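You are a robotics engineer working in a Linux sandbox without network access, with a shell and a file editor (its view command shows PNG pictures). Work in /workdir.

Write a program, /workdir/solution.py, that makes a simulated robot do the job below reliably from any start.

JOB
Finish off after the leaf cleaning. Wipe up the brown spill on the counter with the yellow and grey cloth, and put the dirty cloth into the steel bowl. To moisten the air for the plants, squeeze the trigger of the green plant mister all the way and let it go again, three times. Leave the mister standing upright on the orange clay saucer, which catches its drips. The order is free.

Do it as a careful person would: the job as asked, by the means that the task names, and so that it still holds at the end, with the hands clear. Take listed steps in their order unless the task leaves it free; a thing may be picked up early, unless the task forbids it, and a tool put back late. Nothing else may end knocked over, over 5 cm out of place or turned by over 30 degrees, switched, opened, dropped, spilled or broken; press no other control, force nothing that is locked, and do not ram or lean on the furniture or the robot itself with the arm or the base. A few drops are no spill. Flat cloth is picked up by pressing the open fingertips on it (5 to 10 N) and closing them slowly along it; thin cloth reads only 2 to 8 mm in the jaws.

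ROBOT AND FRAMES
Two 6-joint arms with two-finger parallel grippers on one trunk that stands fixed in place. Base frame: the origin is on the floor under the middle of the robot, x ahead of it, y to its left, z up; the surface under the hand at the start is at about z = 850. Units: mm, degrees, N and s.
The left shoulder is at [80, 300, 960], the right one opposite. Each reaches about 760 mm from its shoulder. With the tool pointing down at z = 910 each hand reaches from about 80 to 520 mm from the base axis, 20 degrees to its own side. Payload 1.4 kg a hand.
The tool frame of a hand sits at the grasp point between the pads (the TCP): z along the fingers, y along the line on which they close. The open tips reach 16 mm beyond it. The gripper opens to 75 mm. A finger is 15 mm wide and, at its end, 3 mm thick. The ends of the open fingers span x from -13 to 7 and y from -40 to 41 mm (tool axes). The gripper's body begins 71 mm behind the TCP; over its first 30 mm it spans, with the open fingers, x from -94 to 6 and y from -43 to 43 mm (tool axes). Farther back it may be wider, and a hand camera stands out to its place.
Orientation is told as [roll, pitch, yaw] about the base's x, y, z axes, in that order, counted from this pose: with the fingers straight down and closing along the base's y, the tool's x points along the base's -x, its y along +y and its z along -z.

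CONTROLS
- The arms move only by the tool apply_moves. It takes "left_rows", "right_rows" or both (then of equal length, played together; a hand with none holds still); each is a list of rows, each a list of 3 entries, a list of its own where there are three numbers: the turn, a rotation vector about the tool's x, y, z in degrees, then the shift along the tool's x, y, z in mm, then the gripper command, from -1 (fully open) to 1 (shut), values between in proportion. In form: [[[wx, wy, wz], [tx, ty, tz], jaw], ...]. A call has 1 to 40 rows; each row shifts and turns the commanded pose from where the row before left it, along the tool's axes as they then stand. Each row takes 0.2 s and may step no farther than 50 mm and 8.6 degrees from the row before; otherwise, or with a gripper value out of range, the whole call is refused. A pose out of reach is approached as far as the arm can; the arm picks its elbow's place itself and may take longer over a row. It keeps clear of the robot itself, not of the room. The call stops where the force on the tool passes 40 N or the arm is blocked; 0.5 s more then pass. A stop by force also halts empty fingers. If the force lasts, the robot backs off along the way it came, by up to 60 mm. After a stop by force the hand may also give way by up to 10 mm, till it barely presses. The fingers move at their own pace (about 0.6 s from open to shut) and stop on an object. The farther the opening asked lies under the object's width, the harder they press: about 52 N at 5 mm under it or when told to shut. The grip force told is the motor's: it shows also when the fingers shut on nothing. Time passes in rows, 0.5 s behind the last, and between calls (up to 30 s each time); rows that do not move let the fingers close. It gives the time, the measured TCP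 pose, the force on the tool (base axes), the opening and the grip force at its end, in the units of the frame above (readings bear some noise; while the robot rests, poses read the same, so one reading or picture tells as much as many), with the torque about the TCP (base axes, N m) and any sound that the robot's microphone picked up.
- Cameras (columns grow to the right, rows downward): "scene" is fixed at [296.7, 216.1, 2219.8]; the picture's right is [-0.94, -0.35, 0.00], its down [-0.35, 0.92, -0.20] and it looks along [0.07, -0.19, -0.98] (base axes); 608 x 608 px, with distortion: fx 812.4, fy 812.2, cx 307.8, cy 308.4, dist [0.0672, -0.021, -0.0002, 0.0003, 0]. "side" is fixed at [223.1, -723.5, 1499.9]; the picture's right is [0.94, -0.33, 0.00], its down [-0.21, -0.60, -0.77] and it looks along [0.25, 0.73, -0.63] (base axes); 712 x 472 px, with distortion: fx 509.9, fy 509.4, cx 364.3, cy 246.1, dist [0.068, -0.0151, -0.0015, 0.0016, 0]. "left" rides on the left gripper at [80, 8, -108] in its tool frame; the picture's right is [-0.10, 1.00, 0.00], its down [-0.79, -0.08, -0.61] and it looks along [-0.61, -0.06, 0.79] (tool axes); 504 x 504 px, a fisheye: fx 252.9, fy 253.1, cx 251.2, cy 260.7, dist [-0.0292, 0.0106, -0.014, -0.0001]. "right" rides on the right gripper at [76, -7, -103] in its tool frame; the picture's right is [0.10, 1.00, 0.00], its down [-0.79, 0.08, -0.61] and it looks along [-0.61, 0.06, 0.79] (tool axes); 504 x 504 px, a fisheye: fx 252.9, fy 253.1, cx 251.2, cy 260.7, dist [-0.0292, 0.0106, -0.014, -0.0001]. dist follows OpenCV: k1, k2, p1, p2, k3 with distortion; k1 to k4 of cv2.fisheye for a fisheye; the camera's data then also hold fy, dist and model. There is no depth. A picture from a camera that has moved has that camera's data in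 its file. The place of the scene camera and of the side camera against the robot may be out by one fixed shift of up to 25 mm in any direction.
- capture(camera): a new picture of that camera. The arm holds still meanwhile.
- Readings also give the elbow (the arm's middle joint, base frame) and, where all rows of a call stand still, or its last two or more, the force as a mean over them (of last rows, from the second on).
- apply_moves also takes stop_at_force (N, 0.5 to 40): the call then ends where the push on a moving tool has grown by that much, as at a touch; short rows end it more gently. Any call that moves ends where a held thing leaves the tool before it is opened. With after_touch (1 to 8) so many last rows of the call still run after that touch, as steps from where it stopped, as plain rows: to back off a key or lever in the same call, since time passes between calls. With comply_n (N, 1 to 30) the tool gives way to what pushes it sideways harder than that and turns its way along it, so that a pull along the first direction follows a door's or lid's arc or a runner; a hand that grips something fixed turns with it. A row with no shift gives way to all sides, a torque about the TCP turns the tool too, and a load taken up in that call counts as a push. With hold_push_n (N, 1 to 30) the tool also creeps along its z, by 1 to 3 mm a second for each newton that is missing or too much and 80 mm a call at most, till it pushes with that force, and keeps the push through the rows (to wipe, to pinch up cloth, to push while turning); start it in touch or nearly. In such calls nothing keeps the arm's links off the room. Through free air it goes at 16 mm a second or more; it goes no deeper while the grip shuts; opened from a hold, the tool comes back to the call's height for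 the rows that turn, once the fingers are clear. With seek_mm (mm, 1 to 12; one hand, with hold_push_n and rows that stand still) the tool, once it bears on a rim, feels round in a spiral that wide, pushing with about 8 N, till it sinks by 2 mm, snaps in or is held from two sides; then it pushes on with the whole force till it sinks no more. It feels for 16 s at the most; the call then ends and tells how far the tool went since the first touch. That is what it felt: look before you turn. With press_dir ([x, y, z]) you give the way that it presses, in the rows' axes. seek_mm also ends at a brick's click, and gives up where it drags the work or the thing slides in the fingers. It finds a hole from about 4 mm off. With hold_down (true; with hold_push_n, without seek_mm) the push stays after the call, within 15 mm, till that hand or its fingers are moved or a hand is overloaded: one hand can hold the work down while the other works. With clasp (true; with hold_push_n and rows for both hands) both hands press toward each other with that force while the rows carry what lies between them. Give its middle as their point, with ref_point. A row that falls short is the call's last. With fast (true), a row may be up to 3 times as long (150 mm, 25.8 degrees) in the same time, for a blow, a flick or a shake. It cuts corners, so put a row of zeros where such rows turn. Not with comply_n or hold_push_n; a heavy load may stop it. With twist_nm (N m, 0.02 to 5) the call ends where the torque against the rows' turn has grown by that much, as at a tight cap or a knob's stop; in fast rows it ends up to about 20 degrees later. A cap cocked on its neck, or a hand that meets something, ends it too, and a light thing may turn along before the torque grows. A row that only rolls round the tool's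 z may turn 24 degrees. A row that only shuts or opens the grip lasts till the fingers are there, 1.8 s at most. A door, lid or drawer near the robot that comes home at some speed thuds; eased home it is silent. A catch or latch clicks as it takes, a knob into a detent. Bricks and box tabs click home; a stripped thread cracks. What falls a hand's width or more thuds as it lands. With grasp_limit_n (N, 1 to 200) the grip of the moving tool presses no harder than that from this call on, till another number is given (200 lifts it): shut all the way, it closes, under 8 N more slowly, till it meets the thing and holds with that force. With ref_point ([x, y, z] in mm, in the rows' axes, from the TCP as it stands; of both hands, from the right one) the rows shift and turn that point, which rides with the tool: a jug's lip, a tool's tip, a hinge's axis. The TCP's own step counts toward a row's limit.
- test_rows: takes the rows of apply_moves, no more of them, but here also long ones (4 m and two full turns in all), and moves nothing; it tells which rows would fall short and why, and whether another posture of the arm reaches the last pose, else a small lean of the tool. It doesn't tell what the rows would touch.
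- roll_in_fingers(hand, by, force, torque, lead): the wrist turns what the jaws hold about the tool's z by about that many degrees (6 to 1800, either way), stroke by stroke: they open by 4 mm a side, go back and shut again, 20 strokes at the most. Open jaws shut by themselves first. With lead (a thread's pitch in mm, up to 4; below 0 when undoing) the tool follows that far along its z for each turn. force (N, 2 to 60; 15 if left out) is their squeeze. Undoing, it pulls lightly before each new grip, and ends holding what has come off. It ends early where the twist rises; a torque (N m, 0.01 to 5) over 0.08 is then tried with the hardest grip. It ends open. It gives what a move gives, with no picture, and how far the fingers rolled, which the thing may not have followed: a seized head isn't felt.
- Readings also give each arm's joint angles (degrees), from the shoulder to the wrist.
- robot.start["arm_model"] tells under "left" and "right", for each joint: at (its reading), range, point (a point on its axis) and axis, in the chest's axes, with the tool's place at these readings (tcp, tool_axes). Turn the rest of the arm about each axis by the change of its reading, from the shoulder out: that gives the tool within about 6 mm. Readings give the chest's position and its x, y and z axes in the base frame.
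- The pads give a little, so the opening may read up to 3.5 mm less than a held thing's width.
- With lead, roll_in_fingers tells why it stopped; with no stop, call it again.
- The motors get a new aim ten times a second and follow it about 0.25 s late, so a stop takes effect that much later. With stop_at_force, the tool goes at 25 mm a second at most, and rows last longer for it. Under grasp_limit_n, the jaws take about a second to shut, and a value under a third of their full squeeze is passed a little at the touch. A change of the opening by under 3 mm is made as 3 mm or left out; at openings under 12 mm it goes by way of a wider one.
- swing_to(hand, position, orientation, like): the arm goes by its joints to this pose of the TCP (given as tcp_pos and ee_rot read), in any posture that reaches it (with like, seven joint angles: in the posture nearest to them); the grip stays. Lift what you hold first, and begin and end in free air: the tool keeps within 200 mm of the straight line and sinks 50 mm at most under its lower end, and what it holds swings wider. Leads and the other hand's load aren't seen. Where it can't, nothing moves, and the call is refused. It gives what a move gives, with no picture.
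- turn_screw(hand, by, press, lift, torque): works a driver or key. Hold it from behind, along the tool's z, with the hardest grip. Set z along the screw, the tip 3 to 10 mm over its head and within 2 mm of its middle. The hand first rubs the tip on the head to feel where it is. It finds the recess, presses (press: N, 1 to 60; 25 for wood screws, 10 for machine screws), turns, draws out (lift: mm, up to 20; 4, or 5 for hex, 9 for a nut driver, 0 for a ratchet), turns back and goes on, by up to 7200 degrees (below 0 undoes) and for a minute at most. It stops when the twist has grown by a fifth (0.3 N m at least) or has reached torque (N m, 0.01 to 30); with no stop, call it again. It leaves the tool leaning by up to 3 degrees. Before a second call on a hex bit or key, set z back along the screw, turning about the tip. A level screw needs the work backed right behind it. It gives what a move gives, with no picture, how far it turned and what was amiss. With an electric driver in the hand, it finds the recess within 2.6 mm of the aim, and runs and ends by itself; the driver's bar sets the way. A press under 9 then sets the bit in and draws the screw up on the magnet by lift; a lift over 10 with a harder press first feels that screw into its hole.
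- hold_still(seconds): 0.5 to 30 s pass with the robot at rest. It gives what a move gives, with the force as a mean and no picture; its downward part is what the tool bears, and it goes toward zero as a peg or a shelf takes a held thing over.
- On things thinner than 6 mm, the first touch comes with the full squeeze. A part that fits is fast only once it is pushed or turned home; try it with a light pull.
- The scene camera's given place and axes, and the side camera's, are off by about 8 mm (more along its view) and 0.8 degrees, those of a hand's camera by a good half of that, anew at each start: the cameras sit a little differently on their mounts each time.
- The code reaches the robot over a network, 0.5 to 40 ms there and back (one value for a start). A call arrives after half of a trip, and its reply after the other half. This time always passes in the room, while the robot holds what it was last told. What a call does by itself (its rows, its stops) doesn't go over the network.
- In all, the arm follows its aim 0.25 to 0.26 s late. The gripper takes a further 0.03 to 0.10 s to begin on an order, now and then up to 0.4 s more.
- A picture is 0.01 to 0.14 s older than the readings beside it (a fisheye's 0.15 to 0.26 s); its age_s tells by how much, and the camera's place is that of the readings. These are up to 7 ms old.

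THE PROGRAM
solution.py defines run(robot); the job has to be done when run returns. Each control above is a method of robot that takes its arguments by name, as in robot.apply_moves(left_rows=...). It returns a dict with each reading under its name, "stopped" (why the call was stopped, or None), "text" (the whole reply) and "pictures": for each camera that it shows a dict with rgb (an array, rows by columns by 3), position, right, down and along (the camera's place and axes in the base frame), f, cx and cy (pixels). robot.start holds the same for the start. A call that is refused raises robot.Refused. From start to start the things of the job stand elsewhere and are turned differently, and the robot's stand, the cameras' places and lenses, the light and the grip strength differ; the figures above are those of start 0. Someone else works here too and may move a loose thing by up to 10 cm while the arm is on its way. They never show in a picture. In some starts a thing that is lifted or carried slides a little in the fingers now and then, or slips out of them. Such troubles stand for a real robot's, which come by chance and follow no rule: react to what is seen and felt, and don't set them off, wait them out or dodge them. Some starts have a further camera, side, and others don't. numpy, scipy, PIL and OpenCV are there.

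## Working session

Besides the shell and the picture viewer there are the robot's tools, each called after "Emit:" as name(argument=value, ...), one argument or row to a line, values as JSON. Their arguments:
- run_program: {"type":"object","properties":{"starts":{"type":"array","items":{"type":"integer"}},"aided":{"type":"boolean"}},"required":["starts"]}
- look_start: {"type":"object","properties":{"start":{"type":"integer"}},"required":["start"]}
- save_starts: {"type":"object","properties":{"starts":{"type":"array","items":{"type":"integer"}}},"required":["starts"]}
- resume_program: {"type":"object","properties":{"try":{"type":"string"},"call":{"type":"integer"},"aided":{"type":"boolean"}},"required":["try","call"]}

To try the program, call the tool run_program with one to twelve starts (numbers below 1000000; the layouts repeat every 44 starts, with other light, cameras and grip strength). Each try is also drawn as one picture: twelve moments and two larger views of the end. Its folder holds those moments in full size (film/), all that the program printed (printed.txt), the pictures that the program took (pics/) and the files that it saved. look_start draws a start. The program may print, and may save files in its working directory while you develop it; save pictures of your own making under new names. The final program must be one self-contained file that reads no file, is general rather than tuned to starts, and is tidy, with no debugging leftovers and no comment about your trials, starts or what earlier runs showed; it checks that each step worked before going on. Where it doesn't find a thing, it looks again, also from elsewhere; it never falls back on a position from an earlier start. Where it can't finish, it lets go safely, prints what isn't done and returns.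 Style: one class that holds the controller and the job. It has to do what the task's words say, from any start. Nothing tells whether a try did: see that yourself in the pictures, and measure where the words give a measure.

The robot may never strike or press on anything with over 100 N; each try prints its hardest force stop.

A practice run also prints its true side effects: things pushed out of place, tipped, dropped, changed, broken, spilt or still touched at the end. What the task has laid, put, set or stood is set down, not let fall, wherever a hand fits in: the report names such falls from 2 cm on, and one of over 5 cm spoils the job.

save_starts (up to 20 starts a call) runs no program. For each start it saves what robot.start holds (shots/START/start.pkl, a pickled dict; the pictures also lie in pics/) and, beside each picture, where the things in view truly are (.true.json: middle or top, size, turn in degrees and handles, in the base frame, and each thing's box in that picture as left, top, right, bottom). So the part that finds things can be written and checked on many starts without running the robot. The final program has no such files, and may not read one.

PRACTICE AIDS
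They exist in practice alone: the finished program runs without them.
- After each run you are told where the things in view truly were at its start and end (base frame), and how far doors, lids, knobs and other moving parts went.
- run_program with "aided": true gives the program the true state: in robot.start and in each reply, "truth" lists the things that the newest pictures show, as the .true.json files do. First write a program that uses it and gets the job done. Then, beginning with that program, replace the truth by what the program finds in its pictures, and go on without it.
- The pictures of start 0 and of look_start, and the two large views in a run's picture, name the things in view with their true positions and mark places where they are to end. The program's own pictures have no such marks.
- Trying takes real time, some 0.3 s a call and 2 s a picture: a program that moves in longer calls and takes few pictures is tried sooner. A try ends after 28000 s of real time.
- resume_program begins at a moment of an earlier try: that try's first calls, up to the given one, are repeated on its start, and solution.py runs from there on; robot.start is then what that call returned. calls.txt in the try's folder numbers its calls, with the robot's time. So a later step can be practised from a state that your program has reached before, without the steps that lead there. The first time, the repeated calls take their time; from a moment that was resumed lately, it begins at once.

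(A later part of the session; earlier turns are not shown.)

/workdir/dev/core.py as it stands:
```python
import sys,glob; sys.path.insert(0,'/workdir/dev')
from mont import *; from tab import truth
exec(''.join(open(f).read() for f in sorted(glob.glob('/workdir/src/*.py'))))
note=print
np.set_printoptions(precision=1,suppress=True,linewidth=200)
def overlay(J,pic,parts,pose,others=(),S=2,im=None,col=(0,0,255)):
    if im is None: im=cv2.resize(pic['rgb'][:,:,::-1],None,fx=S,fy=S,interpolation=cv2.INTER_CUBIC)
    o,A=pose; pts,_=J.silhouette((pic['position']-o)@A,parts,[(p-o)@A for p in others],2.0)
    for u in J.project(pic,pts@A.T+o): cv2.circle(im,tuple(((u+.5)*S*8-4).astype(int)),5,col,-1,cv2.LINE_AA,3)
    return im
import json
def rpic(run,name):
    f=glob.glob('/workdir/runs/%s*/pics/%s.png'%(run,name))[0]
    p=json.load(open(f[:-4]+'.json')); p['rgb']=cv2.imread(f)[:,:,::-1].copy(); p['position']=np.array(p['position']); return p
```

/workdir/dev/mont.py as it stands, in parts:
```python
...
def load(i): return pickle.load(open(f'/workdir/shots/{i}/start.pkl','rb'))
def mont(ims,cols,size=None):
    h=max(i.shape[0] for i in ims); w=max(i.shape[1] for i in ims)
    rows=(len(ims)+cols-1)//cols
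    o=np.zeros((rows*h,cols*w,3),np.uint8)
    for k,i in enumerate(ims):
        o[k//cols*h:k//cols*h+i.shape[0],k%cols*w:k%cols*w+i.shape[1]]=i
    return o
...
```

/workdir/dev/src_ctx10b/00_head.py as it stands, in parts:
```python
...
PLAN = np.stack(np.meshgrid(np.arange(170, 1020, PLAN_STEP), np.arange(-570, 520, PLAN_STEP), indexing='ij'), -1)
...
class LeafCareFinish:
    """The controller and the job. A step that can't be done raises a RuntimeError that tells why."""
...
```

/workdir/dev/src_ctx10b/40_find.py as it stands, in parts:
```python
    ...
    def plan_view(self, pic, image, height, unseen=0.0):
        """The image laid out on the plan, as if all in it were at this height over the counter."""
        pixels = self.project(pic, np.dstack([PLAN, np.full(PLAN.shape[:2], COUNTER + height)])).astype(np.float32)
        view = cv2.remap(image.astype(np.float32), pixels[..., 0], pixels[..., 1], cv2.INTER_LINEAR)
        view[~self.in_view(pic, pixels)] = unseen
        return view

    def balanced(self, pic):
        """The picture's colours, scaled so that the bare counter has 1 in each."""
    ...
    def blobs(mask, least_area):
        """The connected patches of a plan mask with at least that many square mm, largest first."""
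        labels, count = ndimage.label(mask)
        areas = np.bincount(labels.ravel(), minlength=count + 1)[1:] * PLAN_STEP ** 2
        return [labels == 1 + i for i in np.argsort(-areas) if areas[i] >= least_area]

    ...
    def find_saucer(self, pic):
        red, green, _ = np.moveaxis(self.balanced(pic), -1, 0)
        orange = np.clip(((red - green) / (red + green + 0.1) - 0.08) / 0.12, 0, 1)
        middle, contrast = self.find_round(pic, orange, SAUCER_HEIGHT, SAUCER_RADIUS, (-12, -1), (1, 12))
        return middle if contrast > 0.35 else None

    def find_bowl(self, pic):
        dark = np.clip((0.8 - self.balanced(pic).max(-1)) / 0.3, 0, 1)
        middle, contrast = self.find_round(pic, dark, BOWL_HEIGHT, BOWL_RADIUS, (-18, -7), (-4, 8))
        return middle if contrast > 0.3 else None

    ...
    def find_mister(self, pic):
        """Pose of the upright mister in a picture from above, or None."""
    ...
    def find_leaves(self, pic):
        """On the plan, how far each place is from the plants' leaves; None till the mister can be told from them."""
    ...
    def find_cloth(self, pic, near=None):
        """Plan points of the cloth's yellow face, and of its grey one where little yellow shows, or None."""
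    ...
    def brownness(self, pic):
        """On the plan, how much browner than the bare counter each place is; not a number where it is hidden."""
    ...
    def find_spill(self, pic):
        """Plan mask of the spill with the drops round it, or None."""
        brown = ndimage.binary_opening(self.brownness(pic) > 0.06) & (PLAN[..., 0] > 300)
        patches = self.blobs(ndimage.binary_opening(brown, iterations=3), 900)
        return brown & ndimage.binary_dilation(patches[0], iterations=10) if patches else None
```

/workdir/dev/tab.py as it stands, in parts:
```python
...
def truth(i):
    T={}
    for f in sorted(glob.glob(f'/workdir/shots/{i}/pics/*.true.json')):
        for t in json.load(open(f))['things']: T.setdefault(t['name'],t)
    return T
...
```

View /workdir/dev/m.png

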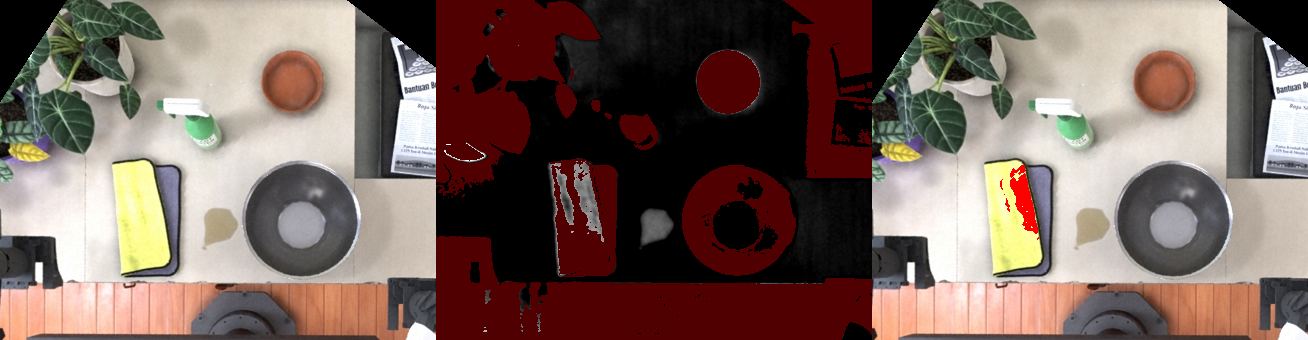

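```bash
cd /workdir && cat dev/tab.py; cat dev/mont.py | head -20; ls shots | tr '\n' ' '; ls runs | wc -l; cat > dev/spstat.py <<'E'
exec(open('/workdir/dev/core.py').read())
import os,re
class R: pass
r=R(); r.start=load(0); J=LeafCareFinish(r)
items=[]
for d in sorted(glob.glob('/workdir/runs/*_start*')):
    fs=sorted(glob.glob(d+'/pics/000_scene.png'))
    if fs: items.append((int(re.search(r'start(\d+)',os.path.basename(d)).group(1)),fs[0]))
for d in sorted(glob.glob('/workdir/shots/*')):
    fs=glob.glob(d+'/pics/*scene.png')
    if fs: items.append((int(re.search(r'(\d+)',os.path.basename(d)).group(1)),fs[0]))
seen={}
for s,f in items: seen.setdefault(s,f)
print(len(seen))
import pickle
pickle.dump(seen,open('/workdir/dev/firsts.pkl','wb'))
E
python dev/spstat.py
```

```text
import json,glob,pickle,numpy as np
def truth(i):
    T={}
    for f in sorted(glob.glob(f'/workdir/shots/{i}/pics/*.true.json')):
        for t in json.load(open(f))['things']: T.setdefault(t['name'],t)
    return T
if __name__=='__main__':
  for i in range(44):
    try: s=pickle.load(open(f'/workdir/shots/{i}/start.pkl','rb'))
    except: continue
    T=truth(i)
    f=lambda v:' '.join('%4d'%x for x in v)
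    m=T['plant mister']
    print('%2d'%i,'cl',f(T['microfibre cloth']['centre'][:2]),'bowl',f(T['steel mixing bowl']['centre'][:2]),'mis',f(m['centre']),m['yaw'],'sau',f(T['plant saucer']['centre'][:2]),'L',f(s['left_tcp_pos']),'R',f(s['right_tcp_pos']),'side' in s['pictures'], f(s['pictures']['scene']['position']),int(s['pictures']['scene']['f']),s['pictures']['left']['rgb'].shape[0],int(s['pictures']['left']['f']))
import pickle,sys,numpy as np,cv2
def load(i): return pickle.load(open(f'/workdir/shots/{i}/start.pkl','rb'))
def mont(ims,cols,size=None):
    h=max(i.shape[0] for i in ims); w=max(i.shape[1] for i in ims)
    rows=(len(ims)+cols-1)//cols
    o=np.zeros((rows*h,cols*w,3),np.uint8)
    for k,i in enumerate(ims):
        o[k//cols*h:k//cols*h+i.shape[0],k%cols*w:k%cols*w+i.shape[1]]=i
    return o
if __name__=='__main__':
    cam=sys.argv[1]; a,b=int(sys.argv[2]),int(sys.argv[3])
    ims=[]
    for i in range(a,b):
        s=load(i)
        if cam in s['pictures']:
            im=s['pictures'][cam]['rgb'][:,:,::-1].copy()
            cv2.putText(im,str(i),(5,25),0,0.9,(0,0,255),2)
            ims.append(im)
    cv2.imwrite('/workdir/dev/m.png',mont(ims,int(sys.argv[4]) if len(sys.argv)>4 else 3))
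0 1 10 11 12 13 14 15 16 17 18 19 2 20 21 22 23 24 25 26 27 28 29 3 30 31 32 33 34 35 36 37 38 39 4 40 41 42 43 5 6 7 8 9 157
126
```

Emit:
save_starts(
  starts=[3000,3001,3002,3003,3004,3005,3006,3007,3008,3009,3010,3011,3012,3013,3014,3015,3016,3017,3018,3019],
)

```text
shots/3000: start.pkl, pics/000_scene.true.json, pics/000_right.true.json, pics/000_left.true.json, pics/000_side.true.json
shots/3001: start.pkl, pics/000_scene.true.json, pics/000_right.true.json, pics/000_left.true.json, pics/000_side.true.json
shots/3002: start.pkl, pics/000_scene.true.json, pics/000_right.true.json, pics/000_left.true.json, pics/000_side.true.json
shots/3003: start.pkl, pics/000_scene.true.json, pics/000_right.true.json, pics/000_left.true.json, pics/000_side.true.json
shots/3004: start.pkl, pics/000_scene.true.json, pics/000_right.true.json, pics/000_left.true.json, pics/000_side.true.json
shots/3005: start.pkl, pics/000_scene.true.json, pics/000_right.true.json, pics/000_left.true.json, pics/000_side.true.json
shots/3006: start.pkl, pics/000_scene.true.json, pics/000_right.true.json, pics/000_left.true.json, pics/000_side.true.json
shots/3007: start.pkl, pics/000_scene.true.json, pics/000_right.true.json, pics/000_left.true.json, pics/000_side.true.json
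shots/3008: start.pkl, pics/000_scene.true.json, pics/000_right.true.json, pics/000_left.true.json, pics/000_side.true.json
shots/3009: start.pkl, pics/000_scene.true.json, pics/000_right.true.json, pics/000_left.true.json, pics/000_side.true.json
shots/3010: start.pkl, pics/000_scene.true.json, pics/000_right.true.json, pics/000_left.true.json, pics/000_side.true.json
shots/3011: start.pkl, pics/000_scene.true.json, pics/000_right.true.json, pics/000_left.true.json, pics/000_side.true.json
shots/3012: start.pkl, pics/000_scene.true.json, pics/000_right.true.json, pics/000_left.true.json, pics/000_side.true.json
shots/3013: start.pkl, pics/000_scene.true.json, pics/000_right.true.json, pics/000_left.true.json, pics/000_side.true.json
shots/3014: start.pkl, pics/000_scene.true.json, pics/000_right.true.json, pics/000_left.true.json, pics/000_side.true.json
shots/3015: start.pkl, pics/000_scene.true.json, pics/000_right.true.json, pics/000_left.true.json, pics/000_side.true.json
shots/3016: start.pkl, pics/000_scene.true.json, pics/000_right.true.json, pics/000_left.true.json, pics/000_side.true.json
shots/3017: start.pkl, pics/000_scene.true.json, pics/000_right.true.json, pics/000_left.true.json, pics/000_side.true.json
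shots/3018: start.pkl, pics/000_scene.true.json, pics/000_right.true.json, pics/000_left.true.json, pics/000_side.true.json
shots/3019: start.pkl, pics/000_scene.true.json, pics/000_right.true.json, pics/000_left.true.json, pics/000_side.true.json
```

Emit:
save_starts(
  starts=[3020,3021,3022,3023,3024,3025,3026,3027,3028,3029,3030,3031,3032,3033,3034,3035,3036,3037,3038,3039],
)

```text
shots/3020: start.pkl, pics/000_scene.true.json, pics/000_right.true.json, pics/000_left.true.json, pics/000_side.true.json
shots/3021: start.pkl, pics/000_scene.true.json, pics/000_right.true.json, pics/000_left.true.json, pics/000_side.true.json
shots/3022: start.pkl, pics/000_scene.true.json, pics/000_right.true.json, pics/000_left.true.json, pics/000_side.true.json
shots/3023: start.pkl, pics/000_scene.true.json, pics/000_right.true.json, pics/000_left.true.json, pics/000_side.true.json
shots/3024: start.pkl, pics/000_scene.true.json, pics/000_right.true.json, pics/000_left.true.json, pics/000_side.true.json
shots/3025: start.pkl, pics/000_scene.true.json, pics/000_right.true.json, pics/000_left.true.json, pics/000_side.true.json
shots/3026: start.pkl, pics/000_scene.true.json, pics/000_right.true.json, pics/000_left.true.json, pics/000_side.true.json
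shots/3027: start.pkl, pics/000_scene.true.json, pics/000_right.true.json, pics/000_left.true.json, pics/000_side.true.json
shots/3028: start.pkl, pics/000_scene.true.json, pics/000_right.true.json, pics/000_left.true.json, pics/000_side.true.json
shots/3029: start.pkl, pics/000_scene.true.json, pics/000_right.true.json, pics/000_left.true.json, pics/000_side.true.json
shots/3030: start.pkl, pics/000_scene.true.json, pics/000_right.true.json, pics/000_left.true.json, pics/000_side.true.json
shots/3031: start.pkl, pics/000_scene.true.json, pics/000_right.true.json, pics/000_left.true.json, pics/000_side.true.json
shots/3032: start.pkl, pics/000_scene.true.json, pics/000_right.true.json, pics/000_left.true.json, pics/000_side.true.json
shots/3033: start.pkl, pics/000_scene.true.json, pics/000_right.true.json, pics/000_left.true.json, pics/000_side.true.json
shots/3034: start.pkl, pics/000_scene.true.json, pics/000_right.true.json, pics/000_left.true.json, pics/000_side.true.json
shots/3035: start.pkl, pics/000_scene.true.json, pics/000_right.true.json, pics/000_left.true.json, pics/000_side.true.json
shots/3036: start.pkl, pics/000_scene.true.json, pics/000_right.true.json, pics/000_left.true.json, pics/000_side.true.json
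shots/3037: start.pkl, pics/000_scene.true.json, pics/000_right.true.json, pics/000_left.true.json, pics/000_side.true.json
shots/3038: start.pkl, pics/000_scene.true.json, pics/000_right.true.json, pics/000_left.true.json, pics/000_side.true.json
shots/3039: start.pkl, pics/000_scene.true.json, pics/000_right.true.json, pics/000_left.true.json, pics/000_side.true.json
```

Emit:
save_starts(
  starts=[3040,3041,3042,3043,3044,3045,3046,3047,3048,3049,3050,3051,3052,3053,3054,3055,3056,3057,3058,3059],
)

```text
shots/3040: start.pkl, pics/000_scene.true.json, pics/000_right.true.json, pics/000_left.true.json, pics/000_side.true.json
shots/3041: start.pkl, pics/000_scene.true.json, pics/000_right.true.json, pics/000_left.true.json, pics/000_side.true.json
shots/3042: start.pkl, pics/000_scene.true.json, pics/000_right.true.json, pics/000_left.true.json, pics/000_side.true.json
shots/3043: start.pkl, pics/000_scene.true.json, pics/000_right.true.json, pics/000_left.true.json, pics/000_side.true.json
shots/3044: start.pkl, pics/000_scene.true.json, pics/000_right.true.json, pics/000_left.true.json, pics/000_side.true.json
shots/3045: start.pkl, pics/000_scene.true.json, pics/000_right.true.json, pics/000_left.true.json, pics/000_side.true.json
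shots/3046: start.pkl, pics/000_scene.true.json, pics/000_right.true.json, pics/000_left.true.json, pics/000_side.true.json
shots/3047: start.pkl, pics/000_scene.true.json, pics/000_right.true.json, pics/000_left.true.json, pics/000_side.true.json
shots/3048: start.pkl, pics/000_scene.true.json, pics/000_right.true.json, pics/000_left.true.json, pics/000_side.true.json
shots/3049: start.pkl, pics/000_scene.true.json, pics/000_right.true.json, pics/000_left.true.json, pics/000_side.true.json
shots/3050: start.pkl, pics/000_scene.true.json, pics/000_right.true.json, pics/000_left.true.json, pics/000_side.true.json
shots/3051: start.pkl, pics/000_scene.true.json, pics/000_right.true.json, pics/000_left.true.json, pics/000_side.true.json
shots/3052: start.pkl, pics/000_scene.true.json, pics/000_right.true.json, pics/000_left.true.json, pics/000_side.true.json
shots/3053: start.pkl, pics/000_scene.true.json, pics/000_right.true.json, pics/000_left.true.json, pics/000_side.true.json
shots/3054: start.pkl, pics/000_scene.true.json, pics/000_right.true.json, pics/000_left.true.json, pics/000_side.true.json
shots/3055: start.pkl, pics/000_scene.true.json, pics/000_right.true.json, pics/000_left.true.json, pics/000_side.true.json
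shots/3056: start.pkl, pics/000_scene.true.json, pics/000_right.true.json, pics/000_left.true.json, pics/000_side.true.json
shots/3057: start.pkl, pics/000_scene.true.json, pics/000_right.true.json, pics/000_left.true.json, pics/000_side.true.json
shots/3058: start.pkl, pics/000_scene.true.json, pics/000_right.true.json, pics/000_left.true.json, pics/000_side.true.json
shots/3059: start.pkl, pics/000_scene.true.json, pics/000_right.true.json, pics/000_left.true.json, pics/000_side.true.json
```

Emit:
save_starts(
  starts=[3060,3061,3062,3063,3064,3065,3066,3067,3068,3069,3070,3071,3072,3073,3074,3075,3076,3077,3078,3079],
)

```text
shots/3060: start.pkl, pics/000_scene.true.json, pics/000_right.true.json, pics/000_left.true.json, pics/000_side.true.json
shots/3061: start.pkl, pics/000_scene.true.json, pics/000_right.true.json, pics/000_left.true.json, pics/000_side.true.json
shots/3062: start.pkl, pics/000_scene.true.json, pics/000_right.true.json, pics/000_left.true.json, pics/000_side.true.json
shots/3063: start.pkl, pics/000_scene.true.json, pics/000_right.true.json, pics/000_left.true.json, pics/000_side.true.json
shots/3064: start.pkl, pics/000_scene.true.json, pics/000_right.true.json, pics/000_left.true.json, pics/000_side.true.json
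shots/3065: start.pkl, pics/000_scene.true.json, pics/000_right.true.json, pics/000_left.true.json, pics/000_side.true.json
shots/3066: start.pkl, pics/000_scene.true.json, pics/000_right.true.json, pics/000_left.true.json, pics/000_side.true.json
shots/3067: start.pkl, pics/000_scene.true.json, pics/000_right.true.json, pics/000_left.true.json, pics/000_side.true.json
shots/3068: start.pkl, pics/000_scene.true.json, pics/000_right.true.json, pics/000_left.true.json, pics/000_side.true.json
shots/3069: start.pkl, pics/000_scene.true.json, pics/000_right.true.json, pics/000_left.true.json, pics/000_side.true.json
shots/3070: start.pkl, pics/000_scene.true.json, pics/000_right.true.json, pics/000_left.true.json, pics/000_side.true.json
shots/3071: start.pkl, pics/000_scene.true.json, pics/000_right.true.json, pics/000_left.true.json, pics/000_side.true.json
shots/3072: start.pkl, pics/000_scene.true.json, pics/000_right.true.json, pics/000_left.true.json, pics/000_side.true.json
shots/3073: start.pkl, pics/000_scene.true.json, pics/000_right.true.json, pics/000_left.true.json, pics/000_side.true.json
shots/3074: start.pkl, pics/000_scene.true.json, pics/000_right.true.json, pics/000_left.true.json, pics/000_side.true.json
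shots/3075: start.pkl, pics/000_scene.true.json, pics/000_right.true.json, pics/000_left.true.json, pics/000_side.true.json
shots/3076: start.pkl, pics/000_scene.true.json, pics/000_right.true.json, pics/000_left.true.json, pics/000_side.true.json
shots/3077: start.pkl, pics/000_scene.true.json, pics/000_right.true.json, pics/000_left.true.json, pics/000_side.true.json
shots/3078: start.pkl, pics/000_scene.true.json, pics/000_right.true.json, pics/000_left.true.json, pics/000_side.true.json
shots/3079: start.pkl, pics/000_scene.true.json, pics/000_right.true.json, pics/000_left.true.json, pics/000_side.true.json
```

Emit:
save_starts(
  starts=[3080,3081,3082,3083,3084,3085,3086,3087,3088,3089,3090,3091,3092,3093,3094,3095,3096,3097,3098,3099],
)

```text
shots/3080: start.pkl, pics/000_scene.true.json, pics/000_right.true.json, pics/000_left.true.json, pics/000_side.true.json
shots/3081: start.pkl, pics/000_scene.true.json, pics/000_right.true.json, pics/000_left.true.json, pics/000_side.true.json
shots/3082: start.pkl, pics/000_scene.true.json, pics/000_right.true.json, pics/000_left.true.json, pics/000_side.true.json
shots/3083: start.pkl, pics/000_scene.true.json, pics/000_right.true.json, pics/000_left.true.json, pics/000_side.true.json
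shots/3084: start.pkl, pics/000_scene.true.json, pics/000_right.true.json, pics/000_left.true.json, pics/000_side.true.json
shots/3085: start.pkl, pics/000_scene.true.json, pics/000_right.true.json, pics/000_left.true.json, pics/000_side.true.json
shots/3086: start.pkl, pics/000_scene.true.json, pics/000_right.true.json, pics/000_left.true.json, pics/000_side.true.json
shots/3087: start.pkl, pics/000_scene.true.json, pics/000_right.true.json, pics/000_left.true.json, pics/000_side.true.json
shots/3088: start.pkl, pics/000_scene.true.json, pics/000_right.true.json, pics/000_left.true.json, pics/000_side.true.json
shots/3089: start.pkl, pics/000_scene.true.json, pics/000_right.true.json, pics/000_left.true.json, pics/000_side.true.json
shots/3090: start.pkl, pics/000_scene.true.json, pics/000_right.true.json, pics/000_left.true.json, pics/000_side.true.json
shots/3091: start.pkl, pics/000_scene.true.json, pics/000_right.true.json, pics/000_left.true.json, pics/000_side.true.json
shots/3092: start.pkl, pics/000_scene.true.json, pics/000_right.true.json, pics/000_left.true.json, pics/000_side.true.json
shots/3093: start.pkl, pics/000_scene.true.json, pics/000_right.true.json, pics/000_left.true.json, pics/000_side.true.json
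shots/3094: start.pkl, pics/000_scene.true.json, pics/000_right.true.json, pics/000_left.true.json, pics/000_side.true.json
shots/3095: start.pkl, pics/000_scene.true.json, pics/000_right.true.json, pics/000_left.true.json, pics/000_side.true.json
shots/3096: start.pkl, pics/000_scene.true.json, pics/000_right.true.json, pics/000_left.true.json, pics/000_side.true.json
shots/3097: start.pkl, pics/000_scene.true.json, pics/000_right.true.json, pics/000_left.true.json, pics/000_side.true.json
shots/3098: start.pkl, pics/000_scene.true.json, pics/000_right.true.json, pics/000_left.true.json, pics/000_side.true.json
shots/3099: start.pkl, pics/000_scene.true.json, pics/000_right.true.json, pics/000_left.true.json, pics/000_side.true.json
```

Emit:
save_starts(
  starts=[3100,3101,3102,3103,3104,3105,3106,3107,3108,3109,3110,3111,3112,3113,3114,3115,3116,3117,3118,3119],
)

```text
shots/3100: start.pkl, pics/000_scene.true.json, pics/000_right.true.json, pics/000_left.true.json, pics/000_side.true.json
shots/3101: start.pkl, pics/000_scene.true.json, pics/000_right.true.json, pics/000_left.true.json, pics/000_side.true.json
shots/3102: start.pkl, pics/000_scene.true.json, pics/000_right.true.json, pics/000_left.true.json, pics/000_side.true.json
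shots/3103: start.pkl, pics/000_scene.true.json, pics/000_right.true.json, pics/000_left.true.json, pics/000_side.true.json
shots/3104: start.pkl, pics/000_scene.true.json, pics/000_right.true.json, pics/000_left.true.json, pics/000_side.true.json
shots/3105: start.pkl, pics/000_scene.true.json, pics/000_right.true.json, pics/000_left.true.json, pics/000_side.true.json
shots/3106: start.pkl, pics/000_scene.true.json, pics/000_right.true.json, pics/000_left.true.json, pics/000_side.true.json
shots/3107: start.pkl, pics/000_scene.true.json, pics/000_right.true.json, pics/000_left.true.json, pics/000_side.true.json
shots/3108: start.pkl, pics/000_scene.true.json, pics/000_right.true.json, pics/000_left.true.json, pics/000_side.true.json
shots/3109: start.pkl, pics/000_scene.true.json, pics/000_right.true.json, pics/000_left.true.json, pics/000_side.true.json
shots/3110: start.pkl, pics/000_scene.true.json, pics/000_right.true.json, pics/000_left.true.json, pics/000_side.true.json
shots/3111: start.pkl, pics/000_scene.true.json, pics/000_right.true.json, pics/000_left.true.json, pics/000_side.true.json
shots/3112: start.pkl, pics/000_scene.true.json, pics/000_right.true.json, pics/000_left.true.json, pics/000_side.true.json
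shots/3113: start.pkl, pics/000_scene.true.json, pics/000_right.true.json, pics/000_left.true.json, pics/000_side.true.json
shots/3114: start.pkl, pics/000_scene.true.json, pics/000_right.true.json, pics/000_left.true.json, pics/000_side.true.json
shots/3115: start.pkl, pics/000_scene.true.json, pics/000_right.true.json, pics/000_left.true.json, pics/000_side.true.json
shots/3116: start.pkl, pics/000_scene.true.json, pics/000_right.true.json, pics/000_left.true.json, pics/000_side.true.json
shots/3117: start.pkl, pics/000_scene.true.json, pics/000_right.true.json, pics/000_left.true.json, pics/000_side.true.json
shots/3118: start.pkl, pics/000_scene.true.json, pics/000_right.true.json, pics/000_left.true.json, pics/000_side.true.json
shots/3119: start.pkl, pics/000_scene.true.json, pics/000_right.true.json, pics/000_left.true.json, pics/000_side.true.json
```

Emit:
save_starts(
  starts=[3120,3121,3122,3123,3124,3125,3126,3127,3128,3129,3130,3131,3132,3133,3134,3135,3136,3137,3138,3139],
)

```text
shots/3120: start.pkl, pics/000_scene.true.json, pics/000_right.true.json, pics/000_left.true.json, pics/000_side.true.json
shots/3121: start.pkl, pics/000_scene.true.json, pics/000_right.true.json, pics/000_left.true.json, pics/000_side.true.json
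shots/3122: start.pkl, pics/000_scene.true.json, pics/000_right.true.json, pics/000_left.true.json, pics/000_side.true.json
shots/3123: start.pkl, pics/000_scene.true.json, pics/000_right.true.json, pics/000_left.true.json, pics/000_side.true.json
shots/3124: start.pkl, pics/000_scene.true.json, pics/000_right.true.json, pics/000_left.true.json, pics/000_side.true.json
shots/3125: start.pkl, pics/000_scene.true.json, pics/000_right.true.json, pics/000_left.true.json, pics/000_side.true.json
shots/3126: start.pkl, pics/000_scene.true.json, pics/000_right.true.json, pics/000_left.true.json, pics/000_side.true.json
shots/3127: start.pkl, pics/000_scene.true.json, pics/000_right.true.json, pics/000_left.true.json, pics/000_side.true.json
shots/3128: start.pkl, pics/000_scene.true.json, pics/000_right.true.json, pics/000_left.true.json, pics/000_side.true.json
shots/3129: start.pkl, pics/000_scene.true.json, pics/000_right.true.json, pics/000_left.true.json, pics/000_side.true.json
shots/3130: start.pkl, pics/000_scene.true.json, pics/000_right.true.json, pics/000_left.true.json, pics/000_side.true.json
shots/3131: start.pkl, pics/000_scene.true.json, pics/000_right.true.json, pics/000_left.true.json, pics/000_side.true.json
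shots/3132: start.pkl, pics/000_scene.true.json, pics/000_right.true.json, pics/000_left.true.json, pics/000_side.true.json
shots/3133: start.pkl, pics/000_scene.true.json, pics/000_right.true.json, pics/000_left.true.json, pics/000_side.true.json
shots/3134: start.pkl, pics/000_scene.true.json, pics/000_right.true.json, pics/000_left.true.json, pics/000_side.true.json
shots/3135: start.pkl, pics/000_scene.true.json, pics/000_right.true.json, pics/000_left.true.json, pics/000_side.true.json
shots/3136: start.pkl, pics/000_scene.true.json, pics/000_right.true.json, pics/000_left.true.json, pics/000_side.true.json
shots/3137: start.pkl, pics/000_scene.true.json, pics/000_right.true.json, pics/000_left.true.json, pics/000_side.true.json
shots/3138: start.pkl, pics/000_scene.true.json, pics/000_right.true.json, pics/000_left.true.json, pics/000_side.true.json
shots/3139: start.pkl, pics/000_scene.true.json, pics/000_right.true.json, pics/000_left.true.json, pics/000_side.true.json
```

Emit:
save_starts(
  starts=[3140,3141,3142,3143,3144,3145,3146,3147,3148,3149,3150,3151,3152,3153,3154,3155,3156,3157,3158,3159],
)

```text
shots/3140: start.pkl, pics/000_scene.true.json, pics/000_right.true.json, pics/000_left.true.json, pics/000_side.true.json
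shots/3141: start.pkl, pics/000_scene.true.json, pics/000_right.true.json, pics/000_left.true.json, pics/000_side.true.json
shots/3142: start.pkl, pics/000_scene.true.json, pics/000_right.true.json, pics/000_left.true.json, pics/000_side.true.json
shots/3143: start.pkl, pics/000_scene.true.json, pics/000_right.true.json, pics/000_left.true.json, pics/000_side.true.json
shots/3144: start.pkl, pics/000_scene.true.json, pics/000_right.true.json, pics/000_left.true.json, pics/000_side.true.json
shots/3145: start.pkl, pics/000_scene.true.json, pics/000_right.true.json, pics/000_left.true.json, pics/000_side.true.json
shots/3146: start.pkl, pics/000_scene.true.json, pics/000_right.true.json, pics/000_left.true.json, pics/000_side.true.json
shots/3147: start.pkl, pics/000_scene.true.json, pics/000_right.true.json, pics/000_left.true.json, pics/000_side.true.json
shots/3148: start.pkl, pics/000_scene.true.json, pics/000_right.true.json, pics/000_left.true.json, pics/000_side.true.json
shots/3149: start.pkl, pics/000_scene.true.json, pics/000_right.true.json, pics/000_left.true.json, pics/000_side.true.json
shots/3150: start.pkl, pics/000_scene.true.json, pics/000_right.true.json, pics/000_left.true.json, pics/000_side.true.json
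shots/3151: start.pkl, pics/000_scene.true.json, pics/000_right.true.json, pics/000_left.true.json, pics/000_side.true.json
shots/3152: start.pkl, pics/000_scene.true.json, pics/000_right.true.json, pics/000_left.true.json, pics/000_side.true.json
shots/3153: start.pkl, pics/000_scene.true.json, pics/000_right.true.json, pics/000_left.true.json, pics/000_side.true.json
shots/3154: start.pkl, pics/000_scene.true.json, pics/000_right.true.json, pics/000_left.true.json, pics/000_side.true.json
shots/3155: start.pkl, pics/000_scene.true.json, pics/000_right.true.json, pics/000_left.true.json, pics/000_side.true.json
shots/3156: start.pkl, pics/000_scene.true.json, pics/000_right.true.json, pics/000_left.true.json, pics/000_side.true.json
shots/3157: start.pkl, pics/000_scene.true.json, pics/000_right.true.json, pics/000_left.true.json, pics/000_side.true.json
shots/3158: start.pkl, pics/000_scene.true.json, pics/000_right.true.json, pics/000_left.true.json, pics/000_side.true.json
shots/3159: start.pkl, pics/000_scene.true.json, pics/000_right.true.json, pics/000_left.true.json, pics/000_side.true.json
```

Emit:
save_starts(
  starts=[3160,3161,3162,3163,3164,3165,3166,3167,3168,3169,3170,3171,3172,3173,3174,3175,3176,3177,3178,3179],
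)

```text
shots/3160: start.pkl, pics/000_scene.true.json, pics/000_right.true.json, pics/000_left.true.json, pics/000_side.true.json
shots/3161: start.pkl, pics/000_scene.true.json, pics/000_right.true.json, pics/000_left.true.json, pics/000_side.true.json
shots/3162: start.pkl, pics/000_scene.true.json, pics/000_right.true.json, pics/000_left.true.json, pics/000_side.true.json
shots/3163: start.pkl, pics/000_scene.true.json, pics/000_right.true.json, pics/000_left.true.json, pics/000_side.true.json
shots/3164: start.pkl, pics/000_scene.true.json, pics/000_right.true.json, pics/000_left.true.json, pics/000_side.true.json
shots/3165: start.pkl, pics/000_scene.true.json, pics/000_right.true.json, pics/000_left.true.json, pics/000_side.true.json
shots/3166: start.pkl, pics/000_scene.true.json, pics/000_right.true.json, pics/000_left.true.json, pics/000_side.true.json
shots/3167: start.pkl, pics/000_scene.true.json, pics/000_right.true.json, pics/000_left.true.json, pics/000_side.true.json
shots/3168: start.pkl, pics/000_scene.true.json, pics/000_right.true.json, pics/000_left.true.json, pics/000_side.true.json
shots/3169: start.pkl, pics/000_scene.true.json, pics/000_right.true.json, pics/000_left.true.json, pics/000_side.true.json
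shots/3170: start.pkl, pics/000_scene.true.json, pics/000_right.true.json, pics/000_left.true.json, pics/000_side.true.json
shots/3171: start.pkl, pics/000_scene.true.json, pics/000_right.true.json, pics/000_left.true.json, pics/000_side.true.json
shots/3172: start.pkl, pics/000_scene.true.json, pics/000_right.true.json, pics/000_left.true.json, pics/000_side.true.json
shots/3173: start.pkl, pics/000_scene.true.json, pics/000_right.true.json, pics/000_left.true.json, pics/000_side.true.json
shots/3174: start.pkl, pics/000_scene.true.json, pics/000_right.true.json, pics/000_left.true.json, pics/000_side.true.json
shots/3175: start.pkl, pics/000_scene.true.json, pics/000_right.true.json, pics/000_left.true.json, pics/000_side.true.json
shots/3176: start.pkl, pics/000_scene.true.json, pics/000_right.true.json, pics/000_left.true.json, pics/000_side.true.json
shots/3177: start.pkl, pics/000_scene.true.json, pics/000_right.true.json, pics/000_left.true.json, pics/000_side.true.json
shots/3178: start.pkl, pics/000_scene.true.json, pics/000_right.true.json, pics/000_left.true.json, pics/000_side.true.json
shots/3179: start.pkl, pics/000_scene.true.json, pics/000_right.true.json, pics/000_left.true.json, pics/000_side.true.json
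```

```bash
cd /workdir && nproc
cat > dev/fall.py <<'E'
exec(open('/workdir/dev/core.py').read())
import os,re,pickle
from multiprocessing import Pool
class R: pass
def firsts():
    items={}
    for d in sorted(glob.glob('/workdir/shots/*'))+sorted(glob.glob('/workdir/runs/*_start*')):
        f=d+'/pics/000_scene.png'
        if os.path.exists(f): items.setdefault(int(re.findall(r'(\d+)',os.path.basename(d))[-1]),f)
    return items
def lp(f):
    p=json.load(open(f[:-4]+'.json')); p['rgb']=cv2.imread(f)[:,:,::-1].copy(); p['position']=np.array(p['position']); return p
TR={i:truth(i) for i in range(44)}
def one(a):
    s,f=a
    r=R(); r.start=load(0); J=LeafCareFinish(r); p=lp(f); T=TR[s%44]
    c=lambda n:np.array(T[n]['centre'][:2])
    o={'s':s}
    b,sa,m,cl,sp=J.find_bowl(p),J.find_saucer(p),J.find_mister(p),J.find_cloth(p),J.find_spill(p)
    o['bowl']=None if b is None else b[:2]-c('steel mixing bowl')
    o['saucer']=None if sa is None else sa[:2]-c('plant saucer')
    o['mister']=None if m is None else m[0][:2]-c('plant mister')
    o['yaw']=None if m is None else np.degrees(np.arctan2(m[1][1,0],m[1][0,0]))
    o['cloth']=None if cl is None else cl.mean(0)-c('microfibre cloth')
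    o['clotha']=None if cl is None else len(cl)*6.25
    o['spill']=None if sp is None else PLAN[sp].mean(0)-c('microfibre cloth')
    o['spilla']=None if sp is None else sp.sum()*6.25
    J.mister=m; lv=J.find_leaves(p); o['leaf']=None if lv is None else (lv==0).sum()*6.25
    bv=J.plan_view(p,J.balanced(p),0); br=J.brownness(p)
    brown = ndimage.binary_opening(br > 0.06) & (PLAN[..., 0] > 300)
    o['cand']=[(q.sum()*6.25,PLAN[q].mean(0)-c('microfibre cloth'),bv[q].mean(0)) for q in J.blobs(ndimage.binary_opening(brown, iterations=3), 300)]
    o['counter']=(p['rgb'].astype(float)/np.maximum(J.balanced(p),1e-3))[300,300]
    return o
if __name__=='__main__':
    cv2.setNumThreads(1)
    with Pool(os.cpu_count()) as P: O=P.map(one,sorted(firsts().items()))
    pickle.dump(O,open('/workdir/dev/fall.pkl','wb'))
    print(len(O))
    for k in ('bowl','saucer','mister','cloth','spill','yaw','clotha','spilla','leaf'):
        v=[(o['s'],o[k]) for o in O if o[k] is not None]
        a=np.array([x for _,x in v]); med=np.median(a,0)
        d=np.abs(a-med) if a.ndim==1 else np.linalg.norm(a-med,axis=1)
        print(k,'missing',[o['s'] for o in O if o[k] is None],'median',med,'worst',[(v[i][0],np.round(v[i][1])) for i in np.argsort(-d)[:6]])
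E
OMP_NUM_THREADS=1 python dev/fall.py
```

```text
2
306
bowl missing [] median [2.3 1.5] worst [(3162, array([-12., -31.])), (3068, array([ 15., -30.])), (3060, array([35.,  8.])), (86, array([-22.,  24.])), (34, array([ 27., -19.])), (3073, array([34., -2.]))]
saucer missing [] median [ 6.4 -0.6] worst [(3060, array([47.,  7.])), (86, array([-25.,  23.])), (3073, array([43., -5.])), (3068, array([ 20., -34.])), (34, array([ 39., -15.])), (42, array([ 29., -26.]))]
mister missing [] median [5.9 2.6] worst [(3060, array([42., 14.])), (3162, array([-13., -25.])), (47, array([18., 34.])), (86, array([-21.,  22.])), (1012, array([  4., -29.])), (3073, array([37., -1.]))]
cloth missing [] median [ 4.7 17. ] worst [(3162, array([-19., -16.])), (1012, array([  6., -23.])), (3028, array([ 12., -21.])), (3060, array([38., 32.])), (3068, array([ 11., -18.])), (47, array([14., 51.]))]
spill missing [] median [ -13.2 -177.2] worst [(3023, array([69., 14.])), (3092, array([ 3., 26.])), (3126, array([25., 21.])), (1018, array([59.,  0.])), (3150, array([-89., -12.])), (152, array([-76., -16.]))]
yaw missing [] median 88.0 worst [(3174, np.float64(84.0)), (38, np.float64(92.0)), (39, np.float64(92.0)), (54, np.float64(92.0)), (3040, np.float64(84.0)), (3046, np.float64(84.0))]
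clotha missing [] median 30565.625 worst [(167, np.float64(21175.0)), (0, np.float64(21800.0)), (3028, np.float64(22156.0)), (3159, np.float64(23044.0)), (3116, np.float64(23512.0)), (3160, np.float64(24150.0))]
spilla missing [] median 5621.875 worst [(3126, np.float64(28106.0)), (3092, np.float64(27625.0)), (3023, np.float64(8688.0)), (3150, np.float64(3412.0)), (152, np.float64(7256.0)), (3042, np.float64(5081.0))]
leaf missing [] median 50331.25 worst [(3139, np.float64(108662.0)), (3135, np.float64(106194.0)), (1027, np.float64(105794.0)), (3136, np.float64(100106.0)), (3065, np.float64(662.0)), (3047, np.float64(98900.0))]
```

```bash
cd /workdir && cat > dev/t.py <<'E'
import pickle,numpy as np
np.set_printoptions(precision=3,suppress=True,linewidth=200)
O=pickle.load(open('/workdir/dev/fall.pkl','rb'))
good=[];bad=[]
for o in O:
    for a,p,c in o['cand']:
        r,g,b=c
        row=(o['s'],a,*p,r,g,b,(r-b)/(r+b+.05),(r-g)/(r+g+.05))
        (good if np.linalg.norm(p-[-13,-177])<70 else bad).append(row)
good=np.array(good);bad=np.array(bad)
print(len(good),len(bad),len(set(good[:,0])))
print(np.percentile(good,[0,1,5,50,95,99,100],axis=0))
print(bad[np.argsort(-bad[:,1])][:45])
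print(np.percentile([o['counter'] for o in O],[0,1,5,50,95,99,100],axis=0))
print(sorted((round(o['leaf']),o['s']) for o in O)[:12])
E
python dev/t.py
```

```text
305 86 305
[[   0.    4743.75   -41.36  -211.724    0.777    0.712    0.579    0.09     0.027]
 [   3.04  5156.5    -37.075 -206.974    0.788    0.721    0.588    0.099    0.028]
 [  15.2   5250.     -32.911 -199.032    0.795    0.734    0.606    0.104    0.03 ]
 [3026.    5525.     -13.073 -177.338    0.831    0.771    0.648    0.116    0.035]
 [3163.8   5845.       4.8   -157.315    0.876    0.818    0.695    0.139    0.043]
 [3175.96  5955.75    14.138 -152.799    0.888    0.828    0.705    0.142    0.044]
 [3179.    6006.25    19.48  -146.348    0.893    0.838    0.718    0.145    0.045]]
[[ 3126.    27625.       25.738    20.576     1.081     1.086     0.769     0.164    -0.002]
 [ 3092.    27031.25      4.551    25.234     1.177     1.177     0.803     0.184    -0.   ]
 [ 3023.     7831.25     70.153    11.143     1.241     1.252     0.841     0.188    -0.004]
 [  152.     6918.75    -76.966   -16.29      1.302     1.305     0.815     0.225    -0.001]
 [ 1018.     4793.75     51.999    -3.334     1.134     1.167     0.875     0.126    -0.014]
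 [ 3023.     4606.25     68.79     66.187     1.256     1.267     0.88      0.172    -0.004]
 [   40.     3062.5     109.872     4.561     1.195     1.193     0.771     0.21      0.001]
 [   28.     2737.5      20.409    11.718     1.331     1.341     0.936     0.17     -0.004]
 [ 3093.     2656.25     64.476   -29.376     1.23      1.255     0.844     0.182    -0.01 ]
 [ 3077.     2556.25     53.587   -22.09      1.372     1.369     0.85      0.23      0.001]
 [   13.     2443.75     42.591    43.357     1.325     1.347     0.959     0.157    -0.008]
 [ 3150.     2375.      -89.237   -21.289     1.168     1.181     0.755     0.209    -0.005]
 [ 3150.     2318.75    111.295    11.065     1.166     1.18      0.778     0.195    -0.006]
 [ 3093.     2200.       65.855    25.007     1.235     1.26      0.875     0.167    -0.01 ]
 [  152.     2118.75     98.428    65.907     1.307     1.31      0.832     0.217    -0.001]
 [  113.     2068.75      9.918    50.151     1.366     1.365     0.935     0.183     0.   ]
 [   83.     1962.5      15.046    31.274     1.299     1.323     0.936     0.159    -0.009]
 [ 3105.     1793.75     42.869    31.707     1.341     1.364     0.983     0.151    -0.008]
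 [ 3150.     1743.75    117.292    75.806     1.175     1.188     0.775     0.2      -0.005]
 [ 3150.     1687.5     -89.028    25.935     1.192     1.205     0.754     0.22     -0.005]
 [   72.     1581.25     -1.862    57.984     1.413     1.407     0.965     0.184     0.002]
 [   40.     1537.5     122.177    62.53      1.213     1.213     0.748     0.231    -0.   ]
 [ 3048.     1443.75     35.565    31.201     1.228     1.264     0.98      0.109    -0.014]
 [  217.     1431.25     90.62      2.817     1.386     1.397     0.892     0.213    -0.004]
 [  152.     1412.5     113.653    12.843     1.31      1.313     0.811     0.23     -0.001]
 [   40.     1406.25    -96.678    60.578     1.217     1.215     0.808     0.197     0.001]
 [   34.     1400.      294.875  -316.004     0.661     0.587     0.554     0.085     0.057]
 [   13.     1393.75     68.527    -8.206     1.315     1.337     0.909     0.178    -0.008]
 [ 3002.     1268.75     27.815    37.389     1.347     1.361     0.978     0.155    -0.005]
 [ 3077.     1237.5      66.598    33.801     1.386     1.381     0.876     0.221     0.002]
 [   27.     1225.       43.587    26.454     1.373     1.379     0.97      0.169    -0.002]
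 [ 1018.     1175.       94.609    62.473     1.149     1.183     0.902     0.118    -0.014]
 [ 3136.     1118.75    450.556  -120.88      0.817     0.783     0.716     0.064     0.021]
 [   46.     1112.5      55.107    42.949     1.335     1.352     0.933     0.174    -0.006]
 [ 3008.     1106.25    274.483  -344.661     0.617     0.549     0.519     0.083     0.056]
 [ 1030.     1025.       31.201    38.445     1.323     1.352     1.003     0.134    -0.011]
 [ 3007.     1006.25     19.925    45.606     1.322     1.356     1.007     0.132    -0.012]
 [ 3014.     1000.      117.188    15.016     1.278     1.288     0.844     0.2      -0.004]
 [   40.      956.25    -91.101    21.683     1.225     1.225     0.742     0.24     -0.   ]
 [   36.      893.75    429.801  -411.084     0.863     0.802     0.733     0.079     0.035]
 [  152.      875.       75.911     7.375     1.313     1.316     0.795     0.24     -0.001]
 [   36.      781.25    325.3    -399.3       0.63      0.569     0.526     0.086     0.048]
 [   85.      762.5     281.279  -428.176     0.599     0.537     0.497     0.089     0.052]
 [ 1017.      718.75     37.348    54.022     1.374     1.395     0.986     0.161    -0.008]
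 [ 3079.      700.      319.54   -380.759     0.603     0.543     0.506     0.083     0.05 ]]
[[ 92.779  90.336  86.639]
 [134.616 129.13  124.291]
 [142.904 141.027 135.857]
 [167.823 163.953 159.312]
 [197.976 192.909 187.703]
 [213.147 210.563 203.2  ]
 [237.162 235.726 218.32 ]]
[(662, 3065), (5500, 4), (6269, 14), (6550, 48), (6588, 3101), (6850, 3129), (8506, 3064), (9038, 22), (9838, 3153), (10338, 3105), (10550, 3156), (10969, 74)]
```

```bash
cd /workdir && cat > dev/t.py <<'E'
import sys; sys.argv=['x']
exec(open('/workdir/dev/fall.py').read().split("if __name__")[0])
O=pickle.load(open('/workdir/dev/fall.pkl','rb'))
print([o['s'] for o in O if not any(np.linalg.norm(p-[-13,-177])<70 for a,p,c in o['cand'])])
cs=sorted(O,key=lambda o:o['counter'][1]); print([(o['s'],o['counter'].round()) for o in cs[:3]+cs[-4:]])
F=firsts(); ims=[]
for s in [3126,3092,cs[0]['s'],cs[-1]['s'],3065,3139]:
    p=lp(F[s]); r=R(); r.start=load(0); J=LeafCareFinish(r)
    pv=J.plan_view(p,p['rgb'],0).astype(np.uint8)[::-1,::-1,::-1].copy(); cv2.putText(pv,str(s),(5,25),0,0.9,(0,0,255),2); ims.append(pv)
cv2.imwrite('/workdir/dev/m.png',mont(ims,3))
E
python dev/t.py
```

```text
[3150]
[(3041, array([93., 90., 87.])), (3009, array([118., 125., 124.])), (7, array([133., 128., 121.])), (3150, array([213., 211., 204.])), (3092, array([212., 212., 204.])), (1018, array([223., 216., 200.])), (3126, array([237., 236., 218.]))]
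```

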